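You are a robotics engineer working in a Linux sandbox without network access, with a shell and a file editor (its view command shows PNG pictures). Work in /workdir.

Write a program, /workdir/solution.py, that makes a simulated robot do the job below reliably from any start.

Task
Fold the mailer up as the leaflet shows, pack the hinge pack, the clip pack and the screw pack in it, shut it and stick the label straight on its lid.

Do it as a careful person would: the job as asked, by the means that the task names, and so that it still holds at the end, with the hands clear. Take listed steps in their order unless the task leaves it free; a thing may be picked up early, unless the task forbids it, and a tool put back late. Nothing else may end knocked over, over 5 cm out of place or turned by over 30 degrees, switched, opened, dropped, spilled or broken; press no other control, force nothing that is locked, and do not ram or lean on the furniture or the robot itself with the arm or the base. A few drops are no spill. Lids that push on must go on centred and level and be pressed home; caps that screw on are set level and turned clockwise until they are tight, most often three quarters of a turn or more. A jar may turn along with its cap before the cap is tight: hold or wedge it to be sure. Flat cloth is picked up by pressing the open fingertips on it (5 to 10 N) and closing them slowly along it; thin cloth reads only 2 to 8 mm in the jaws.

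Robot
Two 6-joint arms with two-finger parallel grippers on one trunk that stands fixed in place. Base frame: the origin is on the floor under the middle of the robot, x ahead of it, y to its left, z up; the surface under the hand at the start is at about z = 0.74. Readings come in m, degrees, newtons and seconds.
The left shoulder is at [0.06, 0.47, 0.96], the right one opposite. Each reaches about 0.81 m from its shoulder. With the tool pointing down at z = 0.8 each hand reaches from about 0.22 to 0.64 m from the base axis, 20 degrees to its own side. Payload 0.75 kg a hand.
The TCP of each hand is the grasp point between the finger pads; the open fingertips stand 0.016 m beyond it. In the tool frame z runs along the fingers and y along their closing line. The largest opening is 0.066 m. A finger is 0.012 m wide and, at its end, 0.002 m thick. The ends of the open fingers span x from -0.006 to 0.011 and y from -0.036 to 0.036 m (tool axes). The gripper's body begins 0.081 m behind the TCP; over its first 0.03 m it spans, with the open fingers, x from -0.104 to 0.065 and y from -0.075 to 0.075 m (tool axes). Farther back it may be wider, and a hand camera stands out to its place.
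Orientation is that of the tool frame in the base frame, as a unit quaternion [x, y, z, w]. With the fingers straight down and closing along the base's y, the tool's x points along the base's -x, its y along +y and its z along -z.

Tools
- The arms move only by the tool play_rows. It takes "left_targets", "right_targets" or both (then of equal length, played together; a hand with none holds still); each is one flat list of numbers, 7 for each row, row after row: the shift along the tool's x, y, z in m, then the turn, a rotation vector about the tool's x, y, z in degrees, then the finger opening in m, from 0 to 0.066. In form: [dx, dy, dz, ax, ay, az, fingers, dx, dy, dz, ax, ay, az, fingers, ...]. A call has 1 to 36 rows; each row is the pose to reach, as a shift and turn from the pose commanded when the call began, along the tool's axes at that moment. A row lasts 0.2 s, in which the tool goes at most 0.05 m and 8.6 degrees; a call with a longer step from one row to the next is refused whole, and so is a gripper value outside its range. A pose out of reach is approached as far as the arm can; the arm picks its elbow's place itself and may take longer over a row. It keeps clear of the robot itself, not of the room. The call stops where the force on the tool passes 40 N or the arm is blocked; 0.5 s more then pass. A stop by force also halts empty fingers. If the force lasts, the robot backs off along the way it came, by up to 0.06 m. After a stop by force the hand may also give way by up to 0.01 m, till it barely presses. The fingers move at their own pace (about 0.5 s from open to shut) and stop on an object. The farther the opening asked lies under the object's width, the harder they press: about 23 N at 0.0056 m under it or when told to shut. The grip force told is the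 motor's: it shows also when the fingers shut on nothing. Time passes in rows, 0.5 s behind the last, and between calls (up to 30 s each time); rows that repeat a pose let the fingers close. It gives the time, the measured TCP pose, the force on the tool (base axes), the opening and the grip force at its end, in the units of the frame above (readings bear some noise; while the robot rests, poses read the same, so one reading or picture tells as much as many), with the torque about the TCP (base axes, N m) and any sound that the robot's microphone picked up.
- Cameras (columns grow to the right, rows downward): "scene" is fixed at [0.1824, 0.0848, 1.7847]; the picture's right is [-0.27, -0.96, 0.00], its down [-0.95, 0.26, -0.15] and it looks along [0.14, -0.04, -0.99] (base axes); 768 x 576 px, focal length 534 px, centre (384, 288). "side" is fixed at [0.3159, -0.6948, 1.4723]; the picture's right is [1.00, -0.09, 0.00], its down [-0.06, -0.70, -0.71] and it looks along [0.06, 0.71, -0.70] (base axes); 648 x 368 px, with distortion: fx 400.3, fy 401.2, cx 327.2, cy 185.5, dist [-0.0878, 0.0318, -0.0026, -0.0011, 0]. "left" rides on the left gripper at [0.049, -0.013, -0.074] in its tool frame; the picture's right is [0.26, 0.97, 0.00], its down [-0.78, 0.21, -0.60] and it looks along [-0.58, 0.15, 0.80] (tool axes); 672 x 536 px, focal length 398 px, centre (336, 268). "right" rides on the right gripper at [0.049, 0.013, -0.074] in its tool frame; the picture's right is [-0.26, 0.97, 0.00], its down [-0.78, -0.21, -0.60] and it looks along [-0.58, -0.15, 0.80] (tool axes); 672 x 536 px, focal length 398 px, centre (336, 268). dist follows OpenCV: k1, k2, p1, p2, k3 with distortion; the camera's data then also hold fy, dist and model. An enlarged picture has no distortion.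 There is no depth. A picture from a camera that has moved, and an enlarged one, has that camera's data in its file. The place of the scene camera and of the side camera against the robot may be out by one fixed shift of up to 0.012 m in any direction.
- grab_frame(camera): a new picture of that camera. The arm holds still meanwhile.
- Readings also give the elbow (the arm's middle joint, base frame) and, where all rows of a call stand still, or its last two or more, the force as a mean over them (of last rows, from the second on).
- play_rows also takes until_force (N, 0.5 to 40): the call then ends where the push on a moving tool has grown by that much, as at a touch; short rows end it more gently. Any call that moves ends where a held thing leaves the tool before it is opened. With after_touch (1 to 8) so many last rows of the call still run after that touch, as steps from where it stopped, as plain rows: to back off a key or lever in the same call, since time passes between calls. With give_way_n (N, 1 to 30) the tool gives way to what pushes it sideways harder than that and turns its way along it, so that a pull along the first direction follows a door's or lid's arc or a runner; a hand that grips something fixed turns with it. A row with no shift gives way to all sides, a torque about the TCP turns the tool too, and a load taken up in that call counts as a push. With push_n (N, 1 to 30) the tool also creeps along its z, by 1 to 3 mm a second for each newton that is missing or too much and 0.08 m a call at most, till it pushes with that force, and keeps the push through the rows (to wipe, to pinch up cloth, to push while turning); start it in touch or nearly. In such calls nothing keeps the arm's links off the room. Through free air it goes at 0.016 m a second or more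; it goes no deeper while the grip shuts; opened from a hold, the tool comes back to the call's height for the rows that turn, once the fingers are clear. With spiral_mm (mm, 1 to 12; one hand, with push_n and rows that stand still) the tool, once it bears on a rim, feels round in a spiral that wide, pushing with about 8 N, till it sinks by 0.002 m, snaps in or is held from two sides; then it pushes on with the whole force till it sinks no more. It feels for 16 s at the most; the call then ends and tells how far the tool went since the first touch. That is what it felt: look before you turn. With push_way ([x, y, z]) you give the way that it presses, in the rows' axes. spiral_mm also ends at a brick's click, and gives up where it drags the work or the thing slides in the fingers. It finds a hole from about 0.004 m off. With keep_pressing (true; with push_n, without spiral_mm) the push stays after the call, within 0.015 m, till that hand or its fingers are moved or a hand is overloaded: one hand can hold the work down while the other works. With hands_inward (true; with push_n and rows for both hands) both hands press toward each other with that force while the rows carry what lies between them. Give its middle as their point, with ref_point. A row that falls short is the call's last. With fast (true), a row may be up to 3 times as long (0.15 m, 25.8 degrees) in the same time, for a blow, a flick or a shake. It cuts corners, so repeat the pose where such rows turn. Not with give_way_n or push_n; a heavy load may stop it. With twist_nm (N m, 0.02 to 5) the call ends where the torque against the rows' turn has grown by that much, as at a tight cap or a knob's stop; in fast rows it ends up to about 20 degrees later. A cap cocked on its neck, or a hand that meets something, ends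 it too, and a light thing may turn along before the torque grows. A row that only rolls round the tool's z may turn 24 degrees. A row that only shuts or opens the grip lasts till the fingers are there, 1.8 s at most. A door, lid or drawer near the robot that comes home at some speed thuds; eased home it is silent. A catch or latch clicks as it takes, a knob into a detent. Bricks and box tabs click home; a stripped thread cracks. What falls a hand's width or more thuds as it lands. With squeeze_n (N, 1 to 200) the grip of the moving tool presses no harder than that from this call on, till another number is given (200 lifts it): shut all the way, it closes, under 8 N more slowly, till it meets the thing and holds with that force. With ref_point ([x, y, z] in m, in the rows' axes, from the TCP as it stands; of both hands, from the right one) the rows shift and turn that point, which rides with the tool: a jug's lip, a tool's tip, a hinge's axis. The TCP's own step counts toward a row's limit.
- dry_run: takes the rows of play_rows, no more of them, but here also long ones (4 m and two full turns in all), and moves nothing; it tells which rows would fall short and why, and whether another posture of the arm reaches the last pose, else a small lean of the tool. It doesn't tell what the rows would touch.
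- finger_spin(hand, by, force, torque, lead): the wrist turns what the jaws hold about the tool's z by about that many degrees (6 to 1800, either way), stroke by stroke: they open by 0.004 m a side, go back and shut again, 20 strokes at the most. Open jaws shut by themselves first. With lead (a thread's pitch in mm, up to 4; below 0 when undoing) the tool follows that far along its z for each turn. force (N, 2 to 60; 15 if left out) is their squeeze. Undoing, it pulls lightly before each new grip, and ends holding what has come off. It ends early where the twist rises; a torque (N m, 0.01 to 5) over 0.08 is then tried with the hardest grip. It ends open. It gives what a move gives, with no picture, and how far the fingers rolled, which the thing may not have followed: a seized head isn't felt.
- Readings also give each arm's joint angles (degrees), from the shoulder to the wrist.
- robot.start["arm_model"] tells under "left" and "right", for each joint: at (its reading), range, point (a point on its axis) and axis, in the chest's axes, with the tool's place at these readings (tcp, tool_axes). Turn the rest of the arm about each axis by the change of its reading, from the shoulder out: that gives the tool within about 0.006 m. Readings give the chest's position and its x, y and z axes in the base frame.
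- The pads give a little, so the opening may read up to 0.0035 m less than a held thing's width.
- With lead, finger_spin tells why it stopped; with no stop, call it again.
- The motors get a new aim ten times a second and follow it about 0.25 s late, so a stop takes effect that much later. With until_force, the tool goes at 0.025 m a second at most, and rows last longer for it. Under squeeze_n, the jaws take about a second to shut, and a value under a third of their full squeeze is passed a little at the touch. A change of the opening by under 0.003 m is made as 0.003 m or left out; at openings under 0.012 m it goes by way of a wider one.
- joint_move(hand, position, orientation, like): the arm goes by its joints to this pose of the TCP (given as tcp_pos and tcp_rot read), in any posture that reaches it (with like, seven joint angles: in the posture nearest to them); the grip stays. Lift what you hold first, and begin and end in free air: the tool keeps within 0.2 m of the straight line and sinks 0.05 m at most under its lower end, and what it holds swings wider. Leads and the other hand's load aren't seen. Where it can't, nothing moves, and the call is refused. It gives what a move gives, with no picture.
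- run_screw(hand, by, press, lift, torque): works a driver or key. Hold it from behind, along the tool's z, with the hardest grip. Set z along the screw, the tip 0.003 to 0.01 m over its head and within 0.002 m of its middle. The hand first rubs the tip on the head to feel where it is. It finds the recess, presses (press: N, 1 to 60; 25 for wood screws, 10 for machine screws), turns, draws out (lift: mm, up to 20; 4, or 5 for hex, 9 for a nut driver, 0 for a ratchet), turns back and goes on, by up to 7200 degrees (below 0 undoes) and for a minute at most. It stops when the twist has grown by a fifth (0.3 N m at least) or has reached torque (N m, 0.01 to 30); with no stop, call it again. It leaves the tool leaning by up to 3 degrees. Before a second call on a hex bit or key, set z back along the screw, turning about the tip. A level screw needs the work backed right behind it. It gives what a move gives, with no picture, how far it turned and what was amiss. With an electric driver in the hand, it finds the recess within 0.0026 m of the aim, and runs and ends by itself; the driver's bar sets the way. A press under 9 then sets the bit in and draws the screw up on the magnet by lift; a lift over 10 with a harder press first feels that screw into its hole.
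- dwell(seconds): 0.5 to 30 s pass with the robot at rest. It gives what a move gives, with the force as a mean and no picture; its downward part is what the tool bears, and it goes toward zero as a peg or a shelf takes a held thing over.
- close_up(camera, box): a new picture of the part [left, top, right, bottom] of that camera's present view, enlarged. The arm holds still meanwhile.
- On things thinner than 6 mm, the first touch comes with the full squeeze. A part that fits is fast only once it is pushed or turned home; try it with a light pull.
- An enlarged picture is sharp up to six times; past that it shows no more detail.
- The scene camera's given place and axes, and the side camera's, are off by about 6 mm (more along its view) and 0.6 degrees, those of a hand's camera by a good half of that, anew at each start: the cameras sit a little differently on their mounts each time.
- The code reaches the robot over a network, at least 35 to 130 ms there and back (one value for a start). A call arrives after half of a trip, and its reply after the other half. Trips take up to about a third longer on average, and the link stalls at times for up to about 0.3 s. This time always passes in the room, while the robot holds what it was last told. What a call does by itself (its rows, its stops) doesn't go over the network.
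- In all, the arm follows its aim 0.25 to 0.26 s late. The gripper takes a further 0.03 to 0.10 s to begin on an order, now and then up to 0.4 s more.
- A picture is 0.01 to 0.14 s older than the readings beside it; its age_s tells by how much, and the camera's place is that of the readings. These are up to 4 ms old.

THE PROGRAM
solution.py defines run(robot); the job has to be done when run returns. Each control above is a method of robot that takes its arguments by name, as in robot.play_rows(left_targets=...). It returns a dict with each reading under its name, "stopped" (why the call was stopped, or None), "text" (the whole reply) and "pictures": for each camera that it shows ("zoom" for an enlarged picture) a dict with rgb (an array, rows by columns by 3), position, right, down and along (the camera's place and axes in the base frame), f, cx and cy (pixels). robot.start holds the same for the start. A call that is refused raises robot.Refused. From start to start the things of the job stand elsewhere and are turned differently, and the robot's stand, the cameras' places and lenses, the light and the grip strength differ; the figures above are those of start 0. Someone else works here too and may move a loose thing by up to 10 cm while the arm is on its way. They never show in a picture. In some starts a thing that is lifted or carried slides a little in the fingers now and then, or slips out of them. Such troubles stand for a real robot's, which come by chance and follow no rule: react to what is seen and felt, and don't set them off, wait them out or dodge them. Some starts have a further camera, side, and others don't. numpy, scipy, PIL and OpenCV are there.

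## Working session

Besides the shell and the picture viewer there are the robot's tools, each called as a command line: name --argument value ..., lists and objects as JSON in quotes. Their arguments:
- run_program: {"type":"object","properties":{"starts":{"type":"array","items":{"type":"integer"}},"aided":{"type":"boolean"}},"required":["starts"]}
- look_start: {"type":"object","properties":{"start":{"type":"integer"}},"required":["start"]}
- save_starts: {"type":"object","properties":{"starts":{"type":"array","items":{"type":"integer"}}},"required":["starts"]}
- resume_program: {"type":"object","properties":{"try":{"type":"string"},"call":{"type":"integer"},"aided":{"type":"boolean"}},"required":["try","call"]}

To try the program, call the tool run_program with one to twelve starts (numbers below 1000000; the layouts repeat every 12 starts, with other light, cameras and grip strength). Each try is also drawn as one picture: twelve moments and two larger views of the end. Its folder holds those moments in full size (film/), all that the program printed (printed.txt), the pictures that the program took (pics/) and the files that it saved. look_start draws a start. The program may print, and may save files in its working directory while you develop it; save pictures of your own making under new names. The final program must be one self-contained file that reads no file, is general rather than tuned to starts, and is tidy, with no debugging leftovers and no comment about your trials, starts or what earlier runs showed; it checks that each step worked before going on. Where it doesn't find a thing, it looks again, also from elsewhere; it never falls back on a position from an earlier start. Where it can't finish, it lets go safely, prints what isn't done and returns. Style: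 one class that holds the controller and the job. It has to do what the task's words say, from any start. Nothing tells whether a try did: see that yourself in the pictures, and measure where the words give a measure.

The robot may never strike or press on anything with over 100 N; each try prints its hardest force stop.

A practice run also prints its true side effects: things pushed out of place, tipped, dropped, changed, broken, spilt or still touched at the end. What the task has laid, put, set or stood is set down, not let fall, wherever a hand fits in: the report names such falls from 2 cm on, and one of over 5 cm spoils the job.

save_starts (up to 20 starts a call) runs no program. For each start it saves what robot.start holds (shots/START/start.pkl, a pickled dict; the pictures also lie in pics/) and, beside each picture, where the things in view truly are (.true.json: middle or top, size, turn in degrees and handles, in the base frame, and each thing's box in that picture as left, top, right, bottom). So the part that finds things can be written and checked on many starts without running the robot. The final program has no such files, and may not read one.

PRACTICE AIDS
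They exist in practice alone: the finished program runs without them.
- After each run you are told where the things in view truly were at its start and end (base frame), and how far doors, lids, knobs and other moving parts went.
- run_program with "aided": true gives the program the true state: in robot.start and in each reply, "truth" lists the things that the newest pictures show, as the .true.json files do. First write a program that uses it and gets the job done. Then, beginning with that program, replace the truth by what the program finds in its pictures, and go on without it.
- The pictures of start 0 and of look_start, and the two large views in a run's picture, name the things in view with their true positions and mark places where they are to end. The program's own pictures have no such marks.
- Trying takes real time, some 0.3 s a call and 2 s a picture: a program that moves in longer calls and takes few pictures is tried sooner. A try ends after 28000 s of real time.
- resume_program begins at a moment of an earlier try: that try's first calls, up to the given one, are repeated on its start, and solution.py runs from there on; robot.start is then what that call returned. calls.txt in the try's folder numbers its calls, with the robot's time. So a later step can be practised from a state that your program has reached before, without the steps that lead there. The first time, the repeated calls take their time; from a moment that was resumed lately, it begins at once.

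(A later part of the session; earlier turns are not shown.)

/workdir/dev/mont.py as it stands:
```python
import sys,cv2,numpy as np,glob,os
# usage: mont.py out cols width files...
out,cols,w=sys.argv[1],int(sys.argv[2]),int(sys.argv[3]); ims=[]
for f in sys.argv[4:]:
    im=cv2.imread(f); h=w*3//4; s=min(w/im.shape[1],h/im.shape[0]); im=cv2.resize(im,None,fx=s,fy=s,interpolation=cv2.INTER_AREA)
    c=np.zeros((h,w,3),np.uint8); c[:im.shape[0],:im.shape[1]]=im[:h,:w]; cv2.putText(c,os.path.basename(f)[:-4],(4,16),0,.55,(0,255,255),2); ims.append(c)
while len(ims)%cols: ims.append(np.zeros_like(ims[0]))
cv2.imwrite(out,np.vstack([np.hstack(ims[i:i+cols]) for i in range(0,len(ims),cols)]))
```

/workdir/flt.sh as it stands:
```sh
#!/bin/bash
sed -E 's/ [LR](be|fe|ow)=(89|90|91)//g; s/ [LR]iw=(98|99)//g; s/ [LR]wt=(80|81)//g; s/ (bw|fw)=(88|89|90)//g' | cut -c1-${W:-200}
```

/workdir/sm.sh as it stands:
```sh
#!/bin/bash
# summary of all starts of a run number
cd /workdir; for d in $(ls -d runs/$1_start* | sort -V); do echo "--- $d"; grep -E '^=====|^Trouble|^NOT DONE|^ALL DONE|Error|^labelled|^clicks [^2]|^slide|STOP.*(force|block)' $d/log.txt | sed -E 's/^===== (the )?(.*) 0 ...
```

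run_program --starts '[0,1,2,3,4,11]' --aided true

```text
start 0: the program ran to its end; ended at 287 s after 217 calls; force stops 0; side effects: none; picture: runs/091_start0/film.png
truly, at the start (base frame, m): mailer middle [0.317, 0.055, 0.741], turned -78.0 degrees; hinge pack middle [0.272, 0.342, 0.748], turned -142.0 degrees; mailer inside top [0.321, 0.055, 0.743], turned -78.0 degrees; clip pack middle [0.572, 0.273, 0.748], turned -105.0 degrees; screw pack middle [0.392, 0.307, 0.748], turned 17.0 degrees; label middle [0.462, -0.352, 0.815], turned -79.0 degrees; mailer right outer wall middle [0.343, -0.069, 0.741], turned to -0.0 degrees (shut 90.0, open 0.0); mailer right wall top middle [0.35, -0.099, 0.741], turned to 0.0 degrees (shut 90.0, open 0.0); mailer left back ear middle [0.371, 0.187, 0.741], turned to 0.0 degrees (shut 90.0, open 0.0); mailer right back ear middle [0.42, -0.045, 0.741], turned to 0.0 degrees (shut 90.0, open 0.0); mailer left lid wing middle [0.454, 0.193, 0.741], turned to 0.0 degrees (shut 90.0, open 0.0); mailer right inner wall middle [0.356, -0.128, 0.741], turned to 0.0 degrees (shut 90.0, open 0.0); mailer right front ear middle [0.263, -0.078, 0.741], turned to -0.0 degrees (shut 90.0, open 0.0); mailer left inner wall middle [0.278, 0.238, 0.741], turned to 0.0 degrees (shut 90.0, open 0.0); mailer left wall top middle [0.284, 0.208, 0.741], turned to 0.0 degrees (shut 90.0, open 0.0); mailer left outer wall middle [0.291, 0.178, 0.741], turned to -0.0 degrees (shut 90.0, open 0.0)
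truly, at the end (base frame, m): mailer middle [0.336, -0.009, 0.742], turned -88.0 degrees; hinge pack middle [0.272, 0.342, 0.748], turned -142.0 degrees; mailer inside top [0.34, -0.009, 0.743], turned -88.0 degrees; clip pack middle [0.572, 0.273, 0.748], turned -105.0 degrees; screw pack middle [0.392, 0.307, 0.748], turned 17.0 degrees; label middle [0.462, -0.352, 0.815], turned -79.0 degrees; label feeder middle [0.501, -0.344, 0.777], turned -79.0 degrees; mailer right inner wall middle [0.341, -0.196, 0.742], turned to -0.0 degrees (shut 90.0, open 0.0); mailer left inner wall middle [0.331, 0.178, 0.742], turned to -0.0 degrees (shut 90.0, open 0.0); mailer right wall top middle [0.34, -0.166, 0.742], turned to -0.0 degrees (shut 90.0, open 0.0); mailer left wall top middle [0.332, 0.147, 0.742], turned to -0.0 degrees (shut 90.0, open 0.0); mailer right outer wall middle [0.34, -0.135, 0.742], turned to 0.0 degrees (shut 90.0, open 0.0); mailer right front ear middle [0.259, -0.13, 0.742], turned to 0.0 degrees (shut 90.0, open 0.0); mailer left outer wall middle [0.333, 0.117, 0.742], turned to 0.0 degrees (shut 90.0, open 0.0); mailer left front ear middle [0.253, 0.107, 0.742], turned to 0.0 degrees (shut 90.0, open 0.0); mailer right back ear middle [0.42, -0.126, 0.742], turned to 0.1 degrees (shut 90.0, open 0.0)
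truly, parts that move: mailer right outer wall turns from 90 (shut) to 0 (open) degrees: -0 at the start, -0 to 0.1 on the way, 0 at the end; mailer right wall top turns from 90 (shut) to 0 (open) degrees: 0 at the start, 0 to 0 on the way, -0 at the end; mailer left back ear turns from 90 (shut) to 0 (open) degrees: 0 at the start, 0 to 0.1 on the way, 0 at the end; mailer right back ear turns from 90 (shut) to 0 (open) degrees: 0 at the start, 0 to 0.1 on the way, 0.1 at the end; mailer left lid wing turns from 90 (shut) to 0 (open) degrees: 0 at the start, 0 to 78.6 on the way, 38.7 at the end; mailer right inner wall turns from 90 (shut) to 0 (open) degrees: 0 at the start, 0 to 0 on the way, -0 at the end; mailer right front ear turns from 90 (shut) to 0 (open) degrees: -0 at the start, -0 to -0 on the way, 0 at the end; mailer left inner wall turns from 90 (shut) to 0 (open) degrees: 0 at the start, 0 to 0 on the way, -0 at the end

start 1: the program ran to its end; ended at 860 s after 536 calls; force stops 1, the hardest at 40 N; side effects: none; picture: runs/091_start1/film.png
truly, at the start (base frame, m): mailer middle [0.378, -0.066, 0.741], turned -108.0 degrees; hinge pack middle [0.285, 0.295, 0.748], turned 98.0 degrees; mailer inside top [0.382, -0.067, 0.743], turned -108.0 degrees; clip pack middle [0.409, 0.444, 0.748], turned 17.0 degrees; screw pack middle [0.445, 0.286, 0.748], turned 161.0 degrees; label middle [0.438, -0.335, 0.815], turned -117.0 degrees; mailer front wall middle [0.301, -0.041, 0.741], turned to 0.0 degrees (shut 90.0, open 0.0); mailer right outer wall middle [0.339, -0.186, 0.741], turned to -0.0 degrees (shut 90.0, open 0.0); mailer right front ear middle [0.265, -0.154, 0.741], turned to -0.0 degrees (shut 90.0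, open 0.0); mailer back wall middle [0.456, -0.092, 0.741], turned to -0.0 degrees (shut 90.0, open 0.0); mailer right wall top middle [0.33, -0.215, 0.741], turned to 0.0 degrees (shut 90.0, open 0.0); mailer right back ear middle [0.418, -0.204, 0.741], turned to 0.0 degrees (shut 90.0, open 0.0); mailer left outer wall middle [0.417, 0.054, 0.741], turned to -0.0 degrees (shut 90.0, open 0.0); mailer left front ear middle [0.339, 0.071, 0.741], turned to -0.0 degrees (shut 90.0, open 0.0); mailer right inner wall middle [0.32, -0.244, 0.741], turned to 0.0 degrees (shut 90.0, open 0.0); mailer left back ear middle [0.491, 0.022, 0.741], turned to 0.0 degrees (shut 90.0, open 0.0)
truly, at the end (base frame, m): mailer middle [0.381, 0.046, 0.741], turned -90.0 degrees; hinge pack middle [0.285, 0.295, 0.748], turned 98.0 degrees; mailer inside top [0.385, 0.046, 0.743], turned -90.0 degrees; clip pack middle [0.409, 0.444, 0.748], turned 17.0 degrees; screw pack middle [0.445, 0.286, 0.748], turned 161.0 degrees; label middle [0.438, -0.335, 0.815], turned -117.0 degrees; label feeder middle [0.474, -0.354, 0.777], turned -117.0 degrees; mailer left lid wing middle [0.431, 0.153, 0.85], turned to 14.0 degrees (shut 90.0, open 0.0); mailer left wall top middle [0.38, 0.141, 0.797], turned to 80.6 degrees (shut 90.0, open 0.0); mailer left front ear middle [0.35, 0.141, 0.767], turned to 89.5 degrees (shut 90.0, open 0.0); mailer left outer wall middle [0.38, 0.144, 0.769], turned to 89.6 degrees (shut 90.0, open 0.0); mailer left inner wall middle [0.38, 0.137, 0.771], turned to 98.5 degrees (shut 90.0, open 0.0); mailer left back ear middle [0.411, 0.141, 0.768], turned to 89.5 degrees (shut 90.0, open 0.0); mailer right lid wing middle [0.436, -0.061, 0.85], turned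 to 0.1 degrees (shut 90.0, open 0.0); mailer tuck flap middle [0.437, 0.046, 0.925], turned to 0.1 degrees (shut 90.0, open 0.0); mailer right wall top middle [0.381, -0.049, 0.797], turned to 84.0 degrees (shut 90.0, open 0.0)
truly, parts that move: mailer front wall turns from 90 (shut) to 0 (open) degrees: 0 at the start, 0 to 155.9 on the way, 90.6 at the end; mailer right outer wall turns from 90 (shut) to 0 (open) degrees: -0 at the start, -0 to 90.4 on the way, 89.5 at the end; mailer right front ear turns from 90 (shut) to 0 (open) degrees: -0 at the start, -62.2 to 156.8 on the way, 89.5 at the end; mailer back wall turns from 90 (shut) to 0 (open) degrees: -0 at the start, -0.1 to 147.2 on the way, 89.4 at the end; mailer right wall top turns from 90 (shut) to 0 (open) degrees: 0 at the start, -2.8 to 99 on the way, 84 at the end; mailer right back ear turns from 90 (shut) to 0 (open) degrees: 0 at the start, -11.9 to 149.8 on the way, 89.5 at the end; mailer left outer wall turns from 90 (shut) to 0 (open) degrees: -0 at the start, -0 to 90.9 on the way, 89.6 at the end; mailer left front ear turns from 90 (shut) to 0 (open) degrees: -0 at the start, -62.2 to 149.9 on the way, 89.5 at the end

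start 2: the program ran to its end; ended at 715 s after 452 calls; force stops 0; side effects: none; picture: runs/091_start2/film.png
truly, at the start (base frame, m): mailer middle [0.362, 0.025, 0.741], turned -60.0 degrees; hinge pack middle [0.578, 0.421, 0.748], turned 56.0 degrees; mailer inside top [0.366, 0.027, 0.743], turned -60.0 degrees; clip pack middle [0.495, 0.289, 0.748], turned 142.0 degrees; screw pack middle [0.389, 0.27, 0.748], turned 108.0 degrees; label middle [0.368, -0.345, 0.815], turned -82.0 degrees; mailer left back ear middle [0.373, 0.168, 0.741], turned to 0.0 degrees (shut 90.0, open 0.0); mailer left lid wing middle [0.45, 0.199, 0.741], turned to 0.0 degrees (shut 90.0, open 0.0); mailer left inner wall middle [0.269, 0.187, 0.741], turned to 0.0 degrees (shut 90.0, open 0.0); mailer left wall top middle [0.284, 0.161, 0.741], turned to 0.0 degrees (shut 90.0, open 0.0); mailer left outer wall middle [0.299, 0.134, 0.741], turned to -0.0 degrees (shut 90.0, open 0.0); mailer front wall middle [0.292, -0.016, 0.741], turned to 0.0 degrees (shut 90.0, open 0.0); mailer right front ear middle [0.352, -0.118, 0.741], turned to -0.0 degrees (shut 90.0, open 0.0); mailer right outer wall middle [0.425, -0.084, 0.741], turned to -0.0 degrees (shut 90.0, open 0.0); mailer lid middle [0.502, 0.105, 0.741], turned to -0.0 degrees (shut 90.0, open 0.0); mailer back wall middle [0.433, 0.066, 0.741], turned to -0.0 degrees (shut 90.0, open 0.0)
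truly, at the end (base frame, m): mailer middle [0.367, -0.012, 0.741], turned -90.0 degrees; hinge pack middle [0.578, 0.421, 0.748], turned 56.0 degrees; mailer inside top [0.371, -0.012, 0.743], turned -90.0 degrees; clip pack middle [0.495, 0.289, 0.748], turned 142.0 degrees; screw pack middle [0.389, 0.27, 0.748], turned 108.0 degrees; label middle [0.368, -0.345, 0.815], turned -82.0 degrees; label feeder middle [0.408, -0.34, 0.777], turned -82.0 degrees; mailer right inner wall middle [0.368, -0.199, 0.742], turned to 0.0 degrees (shut 90.0, open 0.0); mailer right lid wing middle [0.423, -0.118, 0.85], turned to 0.1 degrees (shut 90.0, open 0.0); mailer right wall top middle [0.368, -0.168, 0.742], turned to -0.0 degrees (shut 90.0, open 0.0); mailer left wall top middle [0.366, 0.124, 0.785], turned to 46.9 degrees (shut 90.0, open 0.0); mailer right front ear middle [0.304, -0.128, 0.768], turned to -25.4 degrees (shut 90.0, open 0.0); mailer left lid wing middle [0.417, 0.095, 0.85], turned to 11.5 degrees (shut 90.0, open 0.0); mailer left inner wall middle [0.366, 0.098, 0.799], turned to 64.5 degrees (shut 90.0, open 0.0); mailer right outer wall middle [0.368, -0.138, 0.742], turned to 0.2 degrees (shut 90.0, open 0.0); mailer right back ear middle [0.43, -0.128, 0.768], turned to -19.2 degrees (shut 90.0, open 0.0)
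truly, parts that move: mailer left back ear turns from 90 (shut) to 0 (open) degrees: 0 at the start, -39.4 to 145 on the way, 85.9 at the end; mailer left lid wing turns from 90 (shut) to 0 (open) degrees: 0 at the start, 0 to 32.9 on the way, 11.5 at the end; mailer left inner wall turns from 90 (shut) to 0 (open) degrees: 0 at the start, 0 to 110.2 on the way, 64.5 at the end; mailer left wall top turns from 90 (shut) to 0 (open) degrees: 0 at the start, -1.6 to 86.9 on the way, 46.9 at the end; mailer left outer wall turns from 90 (shut) to 0 (open) degrees: -0 at the start, -0 to 91.1 on the way, 47.3 at the end; mailer front wall turns from 90 (shut) to 0 (open) degrees: 0 at the start, 0 to 152.3 on the way, 90.3 at the end; mailer right front ear turns from 90 (shut) to 0 (open) degrees: -0 at the start, -49.8 to -0 on the way, -25.4 at the end; mailer right outer wall turns from 90 (shut) to 0 (open) degrees: -0 at the start, -0 to 0.6 on the way, 0.2 at the end

start 3: the program ran to its end; ended at 1257 s after 746 calls; force stops 0; side effects: none; picture: runs/091_start3/film.png
truly, at the start (base frame, m): mailer middle [0.374, 0.008, 0.741], turned -57.0 degrees; hinge pack middle [0.638, 0.41, 0.748], turned 112.0 degrees; mailer inside top [0.378, 0.01, 0.743], turned -57.0 degrees; clip pack middle [0.365, 0.407, 0.748], turned 64.0 degrees; screw pack middle [0.53, 0.456, 0.748], turned 45.0 degrees; label middle [0.515, -0.35, 0.815], turned -95.0 degrees; mailer left lid wing middle [0.452, 0.186, 0.741], turned to 0.0 degrees (shut 90.0, open 0.0); mailer front wall middle [0.306, -0.036, 0.741], turned to -0.0 degrees (shut 90.0, open 0.0); mailer left back ear middle [0.377, 0.151, 0.741], turned to 0.0 degrees (shut 90.0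, open 0.0); mailer right front ear middle [0.371, -0.135, 0.741], turned to -0.0 degrees (shut 90.0, open 0.0); mailer left front ear middle [0.243, 0.064, 0.741], turned to -0.0 degrees (shut 90.0, open 0.0); mailer left inner wall middle [0.272, 0.165, 0.741], turned to 0.0 degrees (shut 90.0, open 0.0); mailer right outer wall middle [0.443, -0.097, 0.741], turned to -0.0 degrees (shut 90.0, open 0.0); mailer left wall top middle [0.289, 0.14, 0.741], turned to 0.0 degrees (shut 90.0, open 0.0); mailer left outer wall middle [0.306, 0.114, 0.741], turned to -0.0 degrees (shut 90.0, open 0.0); mailer right wall top middle [0.459, -0.123, 0.741], turned to 0.0 degrees (shut 90.0, open 0.0)
truly, at the end (base frame, m): 
truly, parts that move: mailer left lid wing turns from 90 (shut) to 0 (open) degrees: 0 at the start, 0 to 162.2 on the way, 89.7 at the end; mailer front wall turns from 90 (shut) to 0 (open) degrees: -0 at the start, -0 to 155.5 on the way, 89.5 at the end; mailer left back ear turns from 90 (shut) to 0 (open) degrees: 0 at the start, -27.8 to 141.2 on the way, 89.5 at the end; mailer right front ear turns from 90 (shut) to 0 (open) degrees: -0 at the start, -60.9 to 161.7 on the way, 89.5 at the end; mailer left front ear turns from 90 (shut) to 0 (open) degrees: -0 at the start, -60.9 to 152.2 on the way, 89.5 at the end; mailer left inner wall turns from 90 (shut) to 0 (open) degrees: 0 at the start, 0 to 109.5 on the way, 98.3 at the end; mailer right outer wall turns from 90 (shut) to 0 (open) degrees: -0 at the start, -0 to 90.5 on the way, 89.6 at the end; mailer left wall top turns from 90 (shut) to 0 (open) degrees: 0 at the start, -1.3 to 97.5 on the way, 80.8 at the end

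start 4: the program ran to its end; ended at 430 s after 302 calls; force stops 0; side effects: none; picture: runs/091_start4/film.png
truly, at the start (base frame, m): mailer middle [0.445, 0.052, 0.741], turned 132.0 degrees; hinge pack middle [0.326, 0.297, 0.748], turned 48.0 degrees; mailer inside top [0.442, 0.049, 0.743], turned 132.0 degrees; clip pack middle [0.466, 0.257, 0.748], turned -32.0 degrees; screw pack middle [0.52, 0.369, 0.748], turned -151.0 degrees; label middle [0.499, -0.4, 0.815], turned -89.0 degrees; mailer right inner wall middle [0.32, 0.191, 0.741], turned to 0.0 degrees (shut 90.0, open 0.0); mailer right wall top middle [0.34, 0.169, 0.741], turned to 0.0 degrees (shut 90.0, open 0.0); mailer lid middle [0.324, -0.056, 0.741], turned to -0.0 degrees (shut 90.0, open 0.0); mailer right outer wall middle [0.361, 0.146, 0.741], turned to -0.0 degrees (shut 90.0, open 0.0); mailer back wall middle [0.384, -0.002, 0.741], turned to -0.0 degrees (shut 90.0, open 0.0); mailer right front ear middle [0.425, 0.194, 0.741], turned to -0.0 degrees (shut 90.0, open 0.0); mailer left lid wing middle [0.395, -0.136, 0.741], turned to 0.0 degrees (shut 90.0, open 0.0); mailer tuck flap middle [0.268, -0.107, 0.741], turned to -0.0 degrees (shut 90.0, open 0.0); mailer left back ear middle [0.464, -0.09, 0.741], turned to 0.0 degrees (shut 90.0, open 0.0); mailer right lid wing middle [0.252, 0.023, 0.741], turned to 0.0 degrees (shut 90.0, open 0.0)
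truly, at the end (base frame, m): mailer middle [0.391, -0.011, 0.741], turned -92.0 degrees; hinge pack middle [0.326, 0.297, 0.748], turned 48.0 degrees; mailer inside top [0.395, -0.011, 0.743], turned -92.0 degrees; clip pack middle [0.461, 0.297, 0.748], turned -32.0 degrees; screw pack middle [0.52, 0.369, 0.748], turned -151.0 degrees; label middle [0.499, -0.4, 0.815], turned -89.0 degrees; label feeder middle [0.539, -0.399, 0.777], turned -89.0 degrees; mailer right inner wall middle [0.384, -0.198, 0.742], turned to 0.0 degrees (shut 90.0, open 0.0); mailer right wall top middle [0.385, -0.168, 0.742], turned to -0.0 degrees (shut 90.0, open 0.0); mailer left inner wall middle [0.398, 0.176, 0.742], turned to -0.0 degrees (shut 90.0, open 0.0); mailer right front ear middle [0.321, -0.123, 0.768], turned to -31.9 degrees (shut 90.0, open 0.0); mailer right outer wall middle [0.386, -0.137, 0.742], turned to 0.0 degrees (shut 90.0, open 0.0); mailer left wall top middle [0.397, 0.146, 0.742], turned to -0.0 degrees (shut 90.0, open 0.0); mailer left front ear middle [0.33, 0.106, 0.768], turned to -31.9 degrees (shut 90.0, open 0.0); mailer right back ear middle [0.459, -0.132, 0.759], turned to 0.1 degrees (shut 90.0, open 0.0); mailer right lid wing middle [0.52, -0.123, 0.816], turned to 0.1 degrees (shut 90.0, open 0.0)
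truly, parts that move: mailer right inner wall turns from 90 (shut) to 0 (open) degrees: 0 at the start, 0 to 0 on the way, 0 at the end; mailer right wall top turns from 90 (shut) to 0 (open) degrees: 0 at the start, 0 to 0 on the way, -0 at the end; mailer lid turns from 90 (shut) to 0 (open) degrees: -0 at the start, -0.1 to 8.9 on the way, -0.1 at the end; mailer right outer wall turns from 90 (shut) to 0 (open) degrees: -0 at the start, -0 to 0.2 on the way, 0 at the end; mailer back wall turns from 90 (shut) to 0 (open) degrees: -0 at the start, -0 to 89.5 on the way, 43.4 at the end; mailer right front ear turns from 90 (shut) to 0 (open) degrees: -0 at the start, -59.3 to 0.1 on the way, -31.9 at the end; mailer left lid wing turns from 90 (shut) to 0 (open) degrees: 0 at the start, 0 to 26.4 on the way, 10.1 at the end; mailer tuck flap turns from 90 (shut) to 0 (open) degrees: -0 at the start, -0 to 0.1 on the way, 0.1 at the end

start 11: the program ran to its end; ended at 1045 s after 650 calls; force stops 1, the hardest at 40 N; side effects: none; picture: runs/091_start11/film.png
truly, at the start (base frame, m): mailer middle [0.342, 0.01, 0.741], turned -81.0 degrees; hinge pack middle [0.405, 0.233, 0.748], turned 148.0 degrees; mailer inside top [0.346, 0.011, 0.743], turned -81.0 degrees; clip pack middle [0.309, 0.279, 0.748], turned -5.0 degrees; screw pack middle [0.574, 0.427, 0.748], turned 124.0 degrees; label middle [0.455, -0.428, 0.815], turned -66.0 degrees; mailer left back ear middle [0.403, 0.14, 0.741], turned to 0.0 degrees (shut 90.0, open 0.0); mailer left inner wall middle [0.313, 0.195, 0.741], turned to 0.0 degrees (shut 90.0, open 0.0); mailer left lid wing middle [0.486, 0.141, 0.741], turned to 0.0 degrees (shut 90.0, open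 0.0); mailer right outer wall middle [0.362, -0.114, 0.741], turned to -0.0 degrees (shut 90.0, open 0.0); mailer left wall top middle [0.317, 0.165, 0.741], turned to 0.0 degrees (shut 90.0, open 0.0); mailer right wall top middle [0.367, -0.145, 0.741], turned to 0.0 degrees (shut 90.0, open 0.0); mailer right front ear middle [0.282, -0.12, 0.741], turned to -0.0 degrees (shut 90.0, open 0.0); mailer right inner wall middle [0.371, -0.175, 0.741], turned to 0.0 degrees (shut 90.0, open 0.0); mailer left outer wall middle [0.322, 0.134, 0.741], turned to -0.0 degrees (shut 90.0, open 0.0); mailer right back ear middle [0.44, -0.095, 0.741], turned to 0.0 degrees (shut 90.0, open 0.0)
truly, at the end (base frame, m): mailer middle [0.384, 0.046, 0.741], turned -87.0 degrees; hinge pack middle [0.393, 0.002, 0.751], turned 4.0 degrees; mailer inside top [0.388, 0.047, 0.743], turned -87.0 degrees; clip pack middle [0.386, 0.098, 0.751], turned -178.0 degrees; screw pack middle [0.388, 0.051, 0.751], turned -177.0 degrees; label middle [0.455, -0.428, 0.815], turned -66.0 degrees; label feeder middle [0.492, -0.411, 0.777], turned -66.0 degrees; mailer left lid wing middle [0.428, 0.156, 0.85], turned to 11.6 degrees (shut 90.0, open 0.0); mailer left wall top middle [0.379, 0.142, 0.797], turned to 80.0 degrees (shut 90.0, open 0.0); mailer left front ear middle [0.349, 0.14, 0.768], turned to 89.5 degrees (shut 90.0, open 0.0); mailer left outer wall middle [0.379, 0.145, 0.769], turned to 89.6 degrees (shut 90.0, open 0.0); mailer left inner wall middle [0.379, 0.138, 0.771], turned to 99.1 degrees (shut 90.0, open 0.0); mailer left back ear middle [0.41, 0.143, 0.768], turned to 89.5 degrees (shut 90.0, open 0.0); mailer tuck flap middle [0.413, 0.048, 0.903], turned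 to 85.0 degrees (shut 90.0, open 0.0); mailer right lid wing middle [0.444, -0.057, 0.85], turned to 0.1 degrees (shut 90.0, open 0.0); mailer lid middle [0.438, 0.049, 0.849], turned to 1.5 degrees (shut 90.0, open 0.0)
truly, parts that move: mailer left back ear turns from 90 (shut) to 0 (open) degrees: 0 at the start, -27.7 to 142.7 on the way, 89.5 at the end; mailer left inner wall turns from 90 (shut) to 0 (open) degrees: 0 at the start, 0 to 110.6 on the way, 99.1 at the end; mailer left lid wing turns from 90 (shut) to 0 (open) degrees: 0 at the start, 0 to 33 on the way, 11.6 at the end; mailer right outer wall turns from 90 (shut) to 0 (open) degrees: -0 at the start, -0 to 90.5 on the way, 89.6 at the end; mailer left wall top turns from 90 (shut) to 0 (open) degrees: 0 at the start, 0 to 84 on the way, 80 at the end; mailer right wall top turns from 90 (shut) to 0 (open) degrees: 0 at the start, 0 to 98.9 on the way, 81.1 at the end; mailer right front ear turns from 90 (shut) to 0 (open) degrees: -0 at the start, -47.5 to 150 on the way, 89.5 at the end; mailer right inner wall turns from 90 (shut) to 0 (open) degrees: 0 at the start, 0 to 109.2 on the way, 98.1 at the end
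```

```bash
cd /workdir && ./sm.sh 091
```

```text
--- runs/091_start0
raising the lid; **raising the lid 1@170; Trouble with raising the lid: the finger missed a flap's edge **raising the lid 2@199; Trouble with raising the lid: the finger missed a flap's edge NOT DONE raising the lid 3 tries did not do it 
--- runs/091_start1
raising the lid; front wall; Trouble with the front wall: the finger missed a flap's edge **front wall 1@219; back wall; left end; right end; STOP 470 stopped in row 2 (right hand): the force on the tool passed its limit at 40 N (the readings are from after the stop); the commanded pose is n Trouble with the right inner wall: stopped in row 2 (right hand): the force on the tool passed its limit at 40 N (the readings are from after the stop **right inner wall 1@477; clicks 0 **right inner wall 2@504; clicks 0 NOT DONE the right inner wall 3 tries did not do it 
--- runs/091_start2
walls; **back wall 1@264; left end; clicks 0 **left inner wall 1@393; clicks 0 **left inner wall 2@421; clicks 0 NOT DONE the left inner wall 3 tries did not do it 
--- runs/091_start3
raising the lid; front wall; Trouble with the front wall: the finger missed a flap's edge **front wall 1@234; back wall; left end; right ears; right side wall; **right side wall 1@456; right inner wall; hinge pack; clip pack; screw pack; tuck flap; Trouble with the tuck flap: a hand finds nothing to press on **tuck flap 1@613; left wing; right wing; shutting the lid; Trouble with shutting the lid: a hand finds nothing to press on label; Trouble with the label: the label is not in the fingers labelled None 0.20652173913043478 **label 1@719; Trouble with the label: a hand finds nothing to press on labelled None 0.20652173913043478 **label 2@732; Trouble with the label: a hand finds nothing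 to press on labelled None 0.20652173913043478 NOT DONE the label 3 tries did not do it 
--- runs/091_start4
slide clip pack [466.22 250.47 756.72] [460.   290.   756.72] walls; Trouble with the back wall: the left hand cannot reach [546.  55. 820.] **back wall 1@279; Trouble with the back wall: the left hand cannot reach [552.  72. 822.] **back wall 2@291; Trouble with the back wall: the left hand cannot reach [552.  73. 822.] NOT DONE the back wall 3 tries did not do it 
--- runs/091_start11
slide hinge pack [409.22 230.31 756.47] [400.   290.   756.47] walls; left end; clicks 0 **left inner wall 1@348; STOP 356 stopped in row 9 (left hand): the force on the tool passed its limit at 40 N (the readings are from after the stop); the commanded pose is no Trouble with the left inner wall: stopped in row 9 (left hand): the force on the tool passed its limit at 40 N (the readings are from after the stop); **left inner wall 2@363; right end; hinge pack; clip pack; screw pack; tuck flap; **tuck flap 1@605; **tuck flap 2@629; NOT DONE the tuck flap 3 tries did not do it 
```

```bash
cd /workdir && cat > seg.sh <<'E'
#!/bin/bash
# seg.sh run_start 'from pattern' nlines
cd /workdir; grep -v '^== check' runs/$1/log.txt | sed -n "/$2/,\$p" | head -${3:-40} | ./flt.sh | cut -c1-${W:-165}
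E
chmod +x seg.sh; ./seg.sh 091_start0 'raising the lid 0' 30; echo; ./seg.sh 091_start1 'front wall 0' 16;  ./seg.sh 091_start1 'right side wall 0' 30; echo; ./seg.sh 091_start2 'back wall 0' 70
```

```text
===== raising the lid 0 128 138.1
crank 4.5 -2.4 -2.5 [-3.75 -0.73 -0.47] False
  more -5.7 -0.7
  more -3.8 -1.1
  more -3.3 -1.5
held t=208.4 l p=[-93.8   9.3 136.6] err=[ 2.8 -0.7  4.4] rot=[ 0.4 -0.8 -0.2] op=65.8
  ##  box [  1. -10.   1.] -1 tilt 0  
  ## look box [ 3. -9.  2.] -1 tilt 0  
     fit 0.949 [344.6  -8.8] -88.2 front=2 back=-1
===== raising the lid 1 170 218.4
crank 5.5 -2.3 -0.6 [ 29.82 -20.4    6.78] True
Trouble with raising the lid: the finger missed a flap's edge
  ## look box [ 3. -9.  2.] -1 tilt 0  
     fit 0.906 [345.5  -6.9] -88.3 front=5 back=-1
===== raising the lid 2 199 259.5
Trouble with raising the lid: the finger missed a flap's edge
  ## look box [ 3. -9.  2.] 0 tilt 0  
     fit 0.899 [345.   -6.1] -88.0 front=5 back=-0
NOT DONE raising the lid 3 tries did not do it
  ## end box [ 3. -9.  2.] 0 tilt 0  

===== the front wall 0 168 211.5
  ## look box [-4.  2.  1.] 0 tilt 0  
     fit 0.953 [381.3 -19. ] -91.0 front=5 back=45
crank 6.5 -0.9 2.4 [-21.04  43.81   0.19] True
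crank 7.15 -0.8 4.2 [-15.69  28.7   -0.39] True
Trouble with the front wall: the finger missed a flap's edge
  ## look box [-4.  2.  1.] 1 tilt 0  
     fit 0.949 [383.2 -18. ] -91.7 front=42 back=44
===== the front wall 1 219 283.8
  more 7.2 2.9
  more 4.8 4.8
  more 3.4 5
held t=320.1 l p=[34.7  8.1 33.2] err=[-0.9 -1.  -1.2] rot=[ 0.   0.6 -0.5] op=66.0
  ##  box [-4.  3.  1.] 1 tilt 0  bw=44 fw=156 Lfe=-62 Rfe=-62
  ## look box [-4.  2.  1.] 1 tilt 0  Lfe=-34 Rfe=-34
     fit 0.875 [385.2 -16.3] -91.8 front=94 back=44
===== the right side wall 0 417 676.0
crank 4.0 -0.7 0.5 [-0.21 -1.23  0.25] False
  ## cranked box [-4.  1.  1.] 0 tilt 0  Rfe=88 Riw=12 Rwt=-1
  ## raised box [-5.  3.  1.] 1 tilt 0  fw=91 Riw=31 Rwt=75
  ## look box [-4.  2.  1.] 0 tilt 0  Llidwing=14 Riw=16 Rwt=42
     fit 0.981 [379.4  39.7] -90.5 front=92 back=89 outerR=49 topR=56(42) innerR=3(16)
===== the right inner wall 0 446 727.5
  ##  box [-4.  2.  1.] 0 tilt 0  Riw=28
STOP 457 stopped in row 8 (right hand): the held thing left the tool; the commanded pose is now the measured one
  ##  box [-4.  2.  1.] 0 tilt 0  Riw=63 Rwt=97
STOP 463 stopped in row 2 (right hand): the held thing left the tool; the commanded pose is now the measured one
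  ##  box [-5.  2.  1.] 0 tilt 0  Riw=102 Rwt=78
  ##  box [-5.  2.  1.] 0 tilt 0  Riw=100
STOP 470 stopped in row 2 (right hand): the force on the tool passed its limit at 40 N (the readings are from after the stop); the commanded pose is now the measured
Trouble with the right inner wall: stopped in row 2 (right hand): the force on the tool passed its limit at 40 N (the readings are from after the stop); the commande
  ## look box [-4.  2.  1.] 0 tilt 0  Llidwing=14
     fit 0.981 [380.2  41.3] -90.4 front=92 back=89 outerR=90 topR=52(80) innerR=72
===== the right inner wall 1 477 772.7
  ##  box [-4.  2.  1.] 0 tilt 0 
  ##  box [-4.  2.  1.] 0 tilt 0 
  ##  box [-4.  2.  1.] 0 tilt 0  Rwt=82
  ##  box [-4.  2.  1.] 0 tilt 0  Rwt=82
  ##  box [-4.  2.  1.] 0 tilt 0  Riw=97 Rwt=82
clicks 0
  ## look box [-3.  1.  1.] 0 tilt 0  Llidwing=14 Rwt=82
     fit 0.992 [379.8  41.5] -90.3 front=92 back=89 outerR=90 topR=54(82) innerR=90
===== the right inner wall 2 504 813.6
  ##  box [-3.  1.  1.] 0 tilt 0  Riw=97 Rwt=82
  ##  box [-3.  1.  1.] 0 tilt 0  Riw=96 Rwt=83
  ##  box [-3.  1.  1.] 0 tilt 0  Riw=97 Rwt=83

===== the back wall 0 226 296.7
held t=331.6 l p=[-81.6 -29.7 102. ] err=[-1.6  0.5  0.1] rot=[ 0.9  0.2 -0.7] op=0.0
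  ##  box [ 2. -4.  2.] 0 tilt 0  Lfe=-26 Llidwing=13 lid=5 Rfe=-26
  more 3.8 0.7
  more 2.7 1.2
  more 1.8 1.6
held t=355.9 l p=[-70.8  -5.7  38.7] err=[-0.8 -1.6  1.6] rot=[ 1.9  0.8 -1.6] op=0.0
  ##  box [ -0. -20.   2.] 5 tilt 0  bw=138 Lbe=-5 Llidwing=13 lid=1 Rbe=-5
  ## look box [ 2. -6.  1.] -1 tilt 0  Llidwing=13 Rbe=-1 Rfe=-25
     fit 0.648 [368.9 -15.6] -84.5 front=86 back=83
  ## look box [ 2. -1.  1.] 0 tilt 0  Llidwing=13 Rbe=-1 Rfe=-25
     fit 0.707 [364.1 -16.2] -84.5 front=91 back=81
  ## look box [ 2. -1.  1.] 0 tilt 0  Llidwing=13 Rbe=-1 Rfe=-25
     fit 0.704 [364.2 -16.1] -84.5 front=91 back=81
  ## look box [-2. 17.  1.] 180 tilt 0  Llidwing=13 Rbe=-1 Rfe=-25
     fit 0.342 [380.  -14.6] 95.5 front=79 back=82
===== the back wall 1 264 368.3
  ## look box [ 2. -2.  1.] 0 tilt 0  Llidwing=13 Rbe=-1 Rfe=-25
     fit 0.831 [378.6 -16.4] -88.8 front=91 back=78
  more 14.0 2.7
  more 9.9 4.7
  more 7.1 5
held t=423.7 l p=[-70.5  -7.3  36.3] err=[-0.5 -1.5  2.2] rot=[ 3.3  1.4 -2.8] op=0.0
  ##  box [ 2. -6.  2.] 1 tilt 0  bw=151 Lbe=-39 Lfe=-25 Llidwing=10 lid=2
  ## look box [ 2. -2.  1.] 0 tilt 0  Llidwing=10 Rbe=-19 Rfe=-25
     fit 0.923 [374.9 -16. ] -87.7 front=88 back=90
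===== the left ears 0 295 436.6
held t=466.3 l p=[-64.4 -34.7  29.3] err=[ 1.  -2.4  0. ] rot=[-0.   0.1 -0.5] op=0.0
  ##  box [ 2. -2.  1.] 0 tilt 0  fw=79 Lbe=-19 Lfe=150 Rbe=-19 Rfe=-25
held t=491.1 l p=[-66.6  33.5  26.9] err=[-1.2  2.4 -1.5] rot=[-0.4  0.2  0.4] op=0.0
  ##  box [ 2. -2.  1.] 0 tilt 0  bw=77 Lbe=145 Llidwing=10 Rbe=-19 Rfe=-25
nudged t=502.2 l p=[-71.5  51.8  71.2] err=[-1.5  3.4  1.8] rot=[ 0.8  0.1 -0. ] op=0.0
  ##  box [ 2. -4.  1.] 1 tilt 0  bw=92 fw=79 Lbe=86 Llidwing=10 lid=1 Rbe=-19 Rfe=-25
nudged t=515.2 l p=[-72.  -60.7  46.6] err=[ 4.  -8.6 -1.1] rot=[-0.3  0.3 -0.8] op=0.0
  ##  box [ 2. -3.  1.] 1 tilt 0  fw=92 Lbe=86 Rbe=-19 Rfe=-25
  ## look box [ 2. -1.  1.] 0 tilt 0  Llidwing=10 Rbe=-19 Rfe=-25
     fit 0.897 [373.  -18.4] -87.2 front=91 back=89 frontEL=91 backEL=88
===== the left side wall 0 329 525.4
crank 4.0 -1.0 1.0 [ 1.56 -1.78  2.09] False
  ## cranked box [ 2. -1.  1.] 0 tilt 0  fw=91 Liw=12 Lwt=-1 Rbe=-19 Rfe=-25
  ## raised box [3. 1. 1.] -1 tilt 0  fw=91 Liw=47 Lwt=59 Rbe=-19 Rfe=-25
  ## look box [ 2. -2.  1.] 0 tilt 0  Liw=25 Llidwing=11 Lwt=32 Rbe=-19 Rfe=-25
     fit 0.928 [376.9 -19.6] -88.2 front=91 back=81 outerL=49 topL=45(32) innerL=15(25)
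===== the left inner wall 0 357 578.2
  ##  box [ 2. -2.  1.] 0 tilt 0  Lbe=95 Lfe=109 Liw=42 Lwt=67 Rbe=-19 Rfe=-25
  ##  box [ 2. -2.  1.] 0 tilt 0  Liw=79 Low=88 Rbe=-19 Rfe=-25
STOP 371 stopped in row 2 (left hand): the held thing left the tool; the commanded pose is now the measured one
STOP 373 stopped in row 2 (left hand): the held thing left the tool; the commanded pose is now the measured one
STOP 375 stopped in row 2 (left hand): the held thing left the tool; the commanded pose is now the measured one
  ##  box [ 2. -2.  1.] 0 tilt 0  Liw=110 Lwt=70 Rbe=-19 Rfe=-25
  ##  box [ 2. -3.  1.] 0 tilt 0  Liw=109 Lwt=71 Rbe=-19 Rfe=-25
  ##  box [ 2. -3.  1.] 0 tilt 0  Lbe=82 Liw=73 Llidwing=11 Low=46 Lwt=47 Rbe=-19 Rfe=-25 Row=1
clicks 0
  ## look box [ 2. -2.  1.] 0 tilt 0  Liw=64 Llidwing=11 Lwt=43 Rbe=-19 Rfe=-25 Row=1
     fit 0.854 [376.5 -21.3] -88.1 front=91 back=83 outerL=50 topL=85(43) innerL=20(64)
===== the left inner wall 1 393 627.2
  ##  box [ 2. -2.  1.] 0 tilt 0  Liw=76 Llidwing=11 Low=84 Lwt=58 Rbe=-19 Rfe=-25 Row=1
  ##  box [ 2. -2.  1.] 0 tilt 0  Liw=78 Lwt=87 Rbe=-19 Rfe=-25 Row=1
  ##  box [ 1. -2.  1.] 0 tilt 0  Liw=77 Low=88 Lwt=77 Rbe=-19 Rfe=-25
  ##  box [ 1. -2.  1.] 0 tilt 0  Liw=80 Low=88 Lwt=76 Rbe=-19 Rfe=-25
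  ##  box [-7. -6.  1.] -2 tilt 0  Lbe=86 Liw=77 Llidwing=11 Low=50 Lwt=45 Rbe=-19 Rfe=-25
clicks 0
  ## look box [ 2. -1.  1.] 0 tilt 0  Liw=64 Llidwing=11 Lwt=45 Rbe=-19 Rfe=-25
     fit 0.806 [372.5 -14.9] -89.4 front=91 back=88 outerL=49 topL=74(45) innerL=3(64)
===== the left inner wall 2 421 668.4
  ##  box [ 2. -1.  1.] 0 tilt 0  Lbe=111 Liw=49 Llidwing=11 Low=82 Lwt=69 Rbe=-19 Rfe=-25
  ##  box [ 2. -1.  1.] 0 tilt 0  Liw=87 Low=88 Lwt=67 Rbe=-19 Rfe=-25
  ##  box [ 1. -2.  1.] 0 tilt 0  Liw=84 Low=88 Lwt=71 Rbe=-19 Rfe=-25
  ##  box [ 1. -2.  1.] 0 tilt 0  Liw=83 Low=88 Lwt=72 Rbe=-19 Rfe=-25
  ##  box [-7. -5.  1.] -1 tilt 0  Lbe=86 Liw=75 Llidwing=12 Low=49 Lwt=47 Rbe=-19 Rfe=-25
```

```bash
cd /workdir && ./seg.sh 091_start3 'front wall 0' 8; ./seg.sh 091_start3 'tuck flap 0' 70; echo; ./seg.sh 091_start4 'front wall 0' 20; echo; ./seg.sh 091_start11 'left side wall 0' 32; ./seg.sh 091_start11 'tuck flap 0' 20
```

```text
===== the front wall 0 180 241.3
  ## look box [-3.  3.  1.] 0 tilt 0  
     fit 0.948 [382.4 -17.9] -88.2 front=5 back=45
crank 6.5 0.6 2.8 [-19.15  46.61   1.37] True
crank 7.15 1.0 4.8 [-13.51  27.86  -6.14] True
Trouble with the front wall: the finger missed a flap's edge
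  ## look box [-3.  3.  1.] 0 tilt 0  
     fit 0.952 [385.  -15.9] -88.4 front=40 back=45
===== the tuck flap 0 604 991.9
Trouble with the tuck flap: a hand finds nothing to press on
  ## look box [-2.  2.  1.] 0 tilt 0  Llidwing=11
     fit 0.952 [377.2  39.6] -90.0 front=90 back=89 tuck=-1(0)
===== the tuck flap 1 613 1006.1
  ## clamped box [-2.  2.  2.] 0 tilt 0  Llidwing=11 tuckflap=-1
  ## tuck box [-2.  2.  1.] 0 tilt 0  Llidwing=11 tuckflap=119
  ## look box [-3.  2.  1.] 0 tilt 0  Llidwing=11 tuckflap=68
     fit 0.96 [377.8  40.9] -90.1 front=90 back=89 tuck=52(68)
===== the left wing 0 634 1047.0
  ## held box [-3.  2.  1.] 0 tilt 0 
  more -3.4 -0.9
  more -1.8 -1.4
held t=1085.8 l p=[-56.5  45.8 106.9] err=[-2.2 -0.4 -0.8] rot=[-0.2  0.4  0.5] op=0.0
  ##  box [-3.  2.  1.] 0 tilt 0  Llidwing=155 lid=-5 tuckflap=68
  ## look box [-3.  2.  1.] 0 tilt 0  Llidwing=90 tuckflap=68
     fit 0.981 [377.8  40.8] -90.1 front=90 back=88 wingL=92(90)
===== the right wing 0 654 1102.0
  ## held box [-3.  2.  1.] 0 tilt 0 
  more -2.6 -0.6
held t=1139.4 r p=[ 58.1  50.5 103.7] err=[ 3.9  3.6 -4. ] rot=[-0.6 -0.4 -1. ] op=0.0
  ##  box [-3.  2.  1.] 0 tilt 0  lid=-7 Rlidwing=160 tuckflap=68
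  ## look box [-3.  2.  1.] 0 tilt 0  Llidwing=90 Rlidwing=95 tuckflap=68
     fit 0.989 [378.   40.6] -90.1 front=90 back=88 wingR=97(95)
===== shutting the lid 0 672 1155.7
Trouble with shutting the lid: a hand finds nothing to press on
  ## look box [-3.  2.  1.] 0 tilt 0  Llidwing=90 Rlidwing=95 tuckflap=68
     fit 0.973 [377.9  42.5] -90.2 front=90 back=90 lid=-3
  ## look box [-3.  1.  1.] 0 tilt 0  Llidwing=90 lid=-1 tuckflap=68
     fit 0.724 [378.5  42.7] -90.0 front=90(90) back=86(89) lid=90(-1)
===== the label 0 686 1177.2
label [ 510.3  -353.33  814.79  -95.52   -0.03   -0.45] 0.9891304347826086
label [ 508.73 -353.3   816.07  -95.57   -0.73   -0.19] 0.9021739130434783
  ## look box [-60.  -2.   1.] 0 tilt 0  Llidwing=90 lid=29 Rlidwing=95 tuckflap=64
     fit 0.254 [387.6  67.9] -88.0 front=87 back=95
Trouble with the label: the label is not in the fingers
  ## look box [-44.  -1.   1.] 0 tilt 0 (old) 
     fit 0.325 [385.5  85.1] -87.8 front=88 back=93
  ## look box [-4. -6.  1.] 0 tilt 0 (old) 
     fit 0.866 [389.1 125.2] -88.1 front=83 back=98
labelled None 0.20652173913043478
===== the label 1 719 1217.4
Trouble with the label: a hand finds nothing to press on
  ## look box [ 1. -5.  1.] 1 tilt 0 (old) 
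     fit 0.884 [387.6 130.3] -89.4 front=85 back=96
labelled None 0.20652173913043478
===== the label 2 732 1237.7
Trouble with the label: a hand finds nothing to press on
  ## look box [3. 1. 1.] 2 tilt 0 (old) 
     fit 0.979 [382.1 132.5] -90.1 front=90 back=91
labelled None 0.20652173913043478
NOT DONE the label 3 tries did not do it
  ## end box [3. 1. 1.] 2 tilt 0 (old) 

===== the front wall 0 217 281.4
  ## look box [-5.  2.  1.] 1 tilt 0  
     fit 0.937 [382.1 -19.9] -91.6 front=3 back=44
crank 6.5 -0.4 0.7 [-0.42 -5.38 -4.22] False
  ## cranked box [-5.  3.  1.] 1 tilt 0  bw=44 fw=14
  more 5.9 2.1
  more 3.8 3.5
  more 3.0 4.6
  more 2.1 5
held t=347.6 l p=[35.9  6.9 33.9] err=[ 0.5 -1.3 -2.2] rot=[ 0.3  0.6 -0.6] op=65.9
  ##  box [-5.  3.  1.] 1 tilt 0  bw=44 fw=155 Lfe=-59 Rfe=-59
  ## look box [-5.  2.  1.] 0 tilt 0  Lfe=-32 Rfe=-32
     fit 0.87 [384.4 -18.3] -92.3 front=94 back=43
===== the back wall 0 267 356.4
Trouble with the back wall: the left hand cannot reach [546.  55. 820.]
  ## look box [-5.  3.  1.] 1 tilt 0  Lfe=-32 Rfe=-32
     fit 0.887 [386.9 -17.4] -92.8 front=94 back=43
===== the back wall 1 279 381.0
Trouble with the back wall: the left hand cannot reach [552.  72. 822.]
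  ## look box [-5.  3.  2.] 1 tilt 0  Lfe=-32 Rfe=-32

===== the left side wall 0 290 455.6
crank 4.0 -0.5 0.8 [ 0.45 -2.12  0.08] False
  ## cranked box [-2. -2.  2.] 0 tilt 0  Lfe=85 Liw=11 Rbe=-13 Rfe=-24
  ## raised box [-1. -0.  2.] -1 tilt 0  Liw=48 Lwt=58 Rbe=-13 Rfe=-24
  ## look box [-2. -2.  2.] 1 tilt 0  Liw=26 Llidwing=12 Lwt=32 Rbe=-13 Rfe=-24
     fit 0.975 [375.1 -24.1] -87.0 front=90 back=81 outerL=50 topL=40(32) innerL=20(26)
===== the left inner wall 0 312 502.6
  ##  box [-2. -2.  2.] 1 tilt 0  Lbe=95 Lfe=111 Liw=43 Lwt=64 Rbe=-13 Rfe=-24
STOP 321 stopped in row 7 (left hand): the held thing left the tool; the commanded pose is now the measured one
  ##  box [-1. -2.  2.] 0 tilt 0  Liw=84 Low=88 Lwt=77 Rbe=-13 Rfe=-24
STOP 326 stopped in row 2 (left hand): the held thing left the tool; the commanded pose is now the measured one
  ##  box [-1. -2.  2.] 0 tilt 0  Liw=110 Lwt=70 Rbe=-13 Rfe=-24
  ##  box [-1. -2.  2.] 0 tilt 0  Liw=109 Lwt=71 Rbe=-13 Rfe=-24
  ##  box [-1. -3.  2.] 0 tilt 0  Lbe=84 Lfe=85 Liw=72 Llidwing=12 Low=50 Lwt=47 Rbe=-13 Rfe=-24 Row=1
clicks 0
  ## look box [-2. -2.  2.] 1 tilt 0  Liw=64 Llidwing=12 Lwt=43 Rbe=-13 Rfe=-24 Row=1
     fit 0.956 [375.8 -24.8] -87.6 front=89 back=83 outerL=50 topL=80(43) innerL=-1(64)
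===== the left inner wall 1 348 550.4
  ##  box [-2. -2.  2.] 1 tilt 0  Lbe=118 Lfe=97 Liw=38 Llidwing=12 Lwt=72 Rbe=-13 Rfe=-24 Row=1
STOP 356 stopped in row 9 (left hand): the force on the tool passed its limit at 40 N (the readings are from after the stop); the commanded pose is now the measured 
Trouble with the left inner wall: stopped in row 9 (left hand): the force on the tool passed its limit at 40 N (the readings are from after the stop); the commanded 
  ## look box [-2. -2.  2.] 0 tilt 0  Liw=37 Llidwing=12 Lwt=47 Rbe=-13 Rfe=-24 Row=1
     fit 0.951 [376.3 -26.6] -87.3 front=88 back=87 outerL=53 topL=74(47) innerL=7(37)
===== the left inner wall 2 363 576.9
  ##  box [-2. -1.  2.] 0 tilt 0  fw=87 Liw=52 Lwt=61 Rbe=-13 Rfe=-24 Row=1
  ##  box [-2. -1.  2.] 0 tilt 0  fw=87 Liw=76 Low=88 Lwt=83 Rbe=-13 Rfe=-24 Row=1
STOP 376 stopped in row 2 (left hand): the held thing left the tool; the commanded pose is now the measured one
  ##  box [-2. -1.  2.] 0 tilt 0  fw=87 Liw=109 Lwt=71 Rbe=-13 Rfe=-24 Row=1
TEXT 383 609.7 heard: click, click
  ##  box [-2. -1.  2.] 0 tilt 0  fw=87 Liw=100 Rbe=-13 Rfe=-24 Row=1
  ##  box [-2. -1.  2.] 0 tilt 0  Llidwing=12 Rbe=-13 Rfe=-24 Row=1
clicks 2
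===== the tuck flap 0 584 932.2
  ## clamped box [-2. -2.  2.] 0 tilt 0  Llidwing=12 lid=-2 tuckflap=1
  ## tuck box [-2. -2.  2.] 0 tilt 0  Llidwing=12 tuckflap=114
  ## look box [-1. -3.  2.] 0 tilt 0  Llidwing=12 tuckflap=65
     fit 0.962 [383.9  41. ] -87.3 front=90 back=89 tuck=22(65)
===== the tuck flap 1 605 968.8
  ## clamped box [-1. -3.  2.] 0 tilt 0  Llidwing=12 lid=1 tuckflap=66
  ## tuck box [-1. -3.  2.] 0 tilt 0  Llidwing=12 lid=-3 tuckflap=139
  ## look box [-1. -2.  2.] 0 tilt 0  Llidwing=12 tuckflap=81
     fit 0.97 [385.5  43. ] -87.3 front=90 back=89 tuck=19(81)
===== the tuck flap 2 629 1007.1
  ## clamped box [-1. -2.  2.] 0 tilt 0  Llidwing=12 lid=1 tuckflap=81
  ## tuck box [-1. -2.  2.] 0 tilt 0  Llidwing=12 lid=-3 tuckflap=142
  ## look box [-1. -3.  2.] 0 tilt 0  Llidwing=12 lid=2 tuckflap=85
     fit 0.982 [386.9  45.3] -87.4 front=90 back=89 tuck=20(85)
NOT DONE the tuck flap 3 tries did not do it
  ## end box [-1. -3.  2.] 0 tilt 0  Llidwing=12 lid=2 tuckflap=85
```

```bash
cd /workdir && ls runs/091_start0/film; cd runs; python3 ../dev/mont.py ../tmp/a.png 3 520 091_start0/s01*.png 091_start0/s02*.png $(ls 091_start0/film/* | sed -n '4,7p') $(ls 091_start3/s*lid*.png | tail -2) $(ls 091_start11/s*tuck*.png | head -1); grep -A6 'raising the lid 0' 091_start{1,2,3,4,11}/log.txt | grep -E 'crank|held|##' | cut -c1-150
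```

```text
00_0s.png
01_22s.png
02_47s.png
03_68s.png
04_87s.png
05_112s.png
06_134s.png
07_144s.png
08_172s.png
09_209s.png
10_259s.png
11_287s.png
091_start1/log.txt-crank 4.5 -0.1 2.4 [1.89 0.77 3.2 ] False
091_start1/log.txt-held t=201.8 l p=[-100.     7.5  130.7] err=[-3.4 -2.6 -1.5] rot=[-0.2  0.5 -0. ] op=66.0
091_start1/log.txt-  ##  box [-8.  1.  1.] 1 tilt 0  bw=90 Llidwing=27 lid=7
091_start1/log.txt-  ## look box [-3.  1.  1.] 1 tilt 0  
091_start2/log.txt-crank 4.5 -1.3 -0.7 [-0.63  2.39  1.51] False
091_start2/log.txt-held t=213.6 l p=[-96.3   9.2 131.2] err=[ 0.3 -0.8 -1. ] rot=[ 0.   0.4 -0.4] op=65.9
091_start2/log.txt-  ##  box [ 1. -1.  1.] 0 tilt 0  bw=92 Llidwing=22 lid=7
091_start2/log.txt-  ## look box [ 2. -1.  1.] 0 tilt 0  
091_start3/log.txt-crank 4.5 -1.1 1.6 [-0.59 -1.55  0.39] False
091_start3/log.txt-held t=231.2 l p=[-98.9   7.7 131.6] err=[-2.2 -2.3 -0.6] rot=[ 0.3  0.4 -0.5] op=66.1
091_start3/log.txt-  ##  box [-4.  3.  1.] 1 tilt 0  bw=91 Llidwing=22 lid=7
091_start3/log.txt-  ## look box [-3.  2.  1.] 0 tilt 0  
091_start4/log.txt-crank 4.5 -0.3 1.1 [-2.29 -0.64 -2.73] False
091_start4/log.txt-held t=271.7 l p=[-97.8   9.5 133.8] err=[-1.2 -0.5  1.6] rot=[ 0.3 -0.  -0.2] op=65.9
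091_start4/log.txt-  ##  box [-6.  0.  1.] 1 tilt 0  bw=90 Llidwing=18 lid=7
091_start4/log.txt-  ## look box [-5.  2.  1.] 1 tilt 0  
091_start11/log.txt-crank 4.5 -1.6 -0.3 [0.01 0.92 1.73] False
091_start11/log.txt-held t=214.1 l p=[-98.    9.5 132.8] err=[-1.4 -0.5  0.6] rot=[ 0.2  0.1 -0.4] op=65.9
091_start11/log.txt-  ##  box [-5. -2.  2.] 1 tilt 0  bw=91 Llidwing=22 lid=7
091_start11/log.txt-  ## look box [-2. -3.  2.] 1 tilt 0  
```

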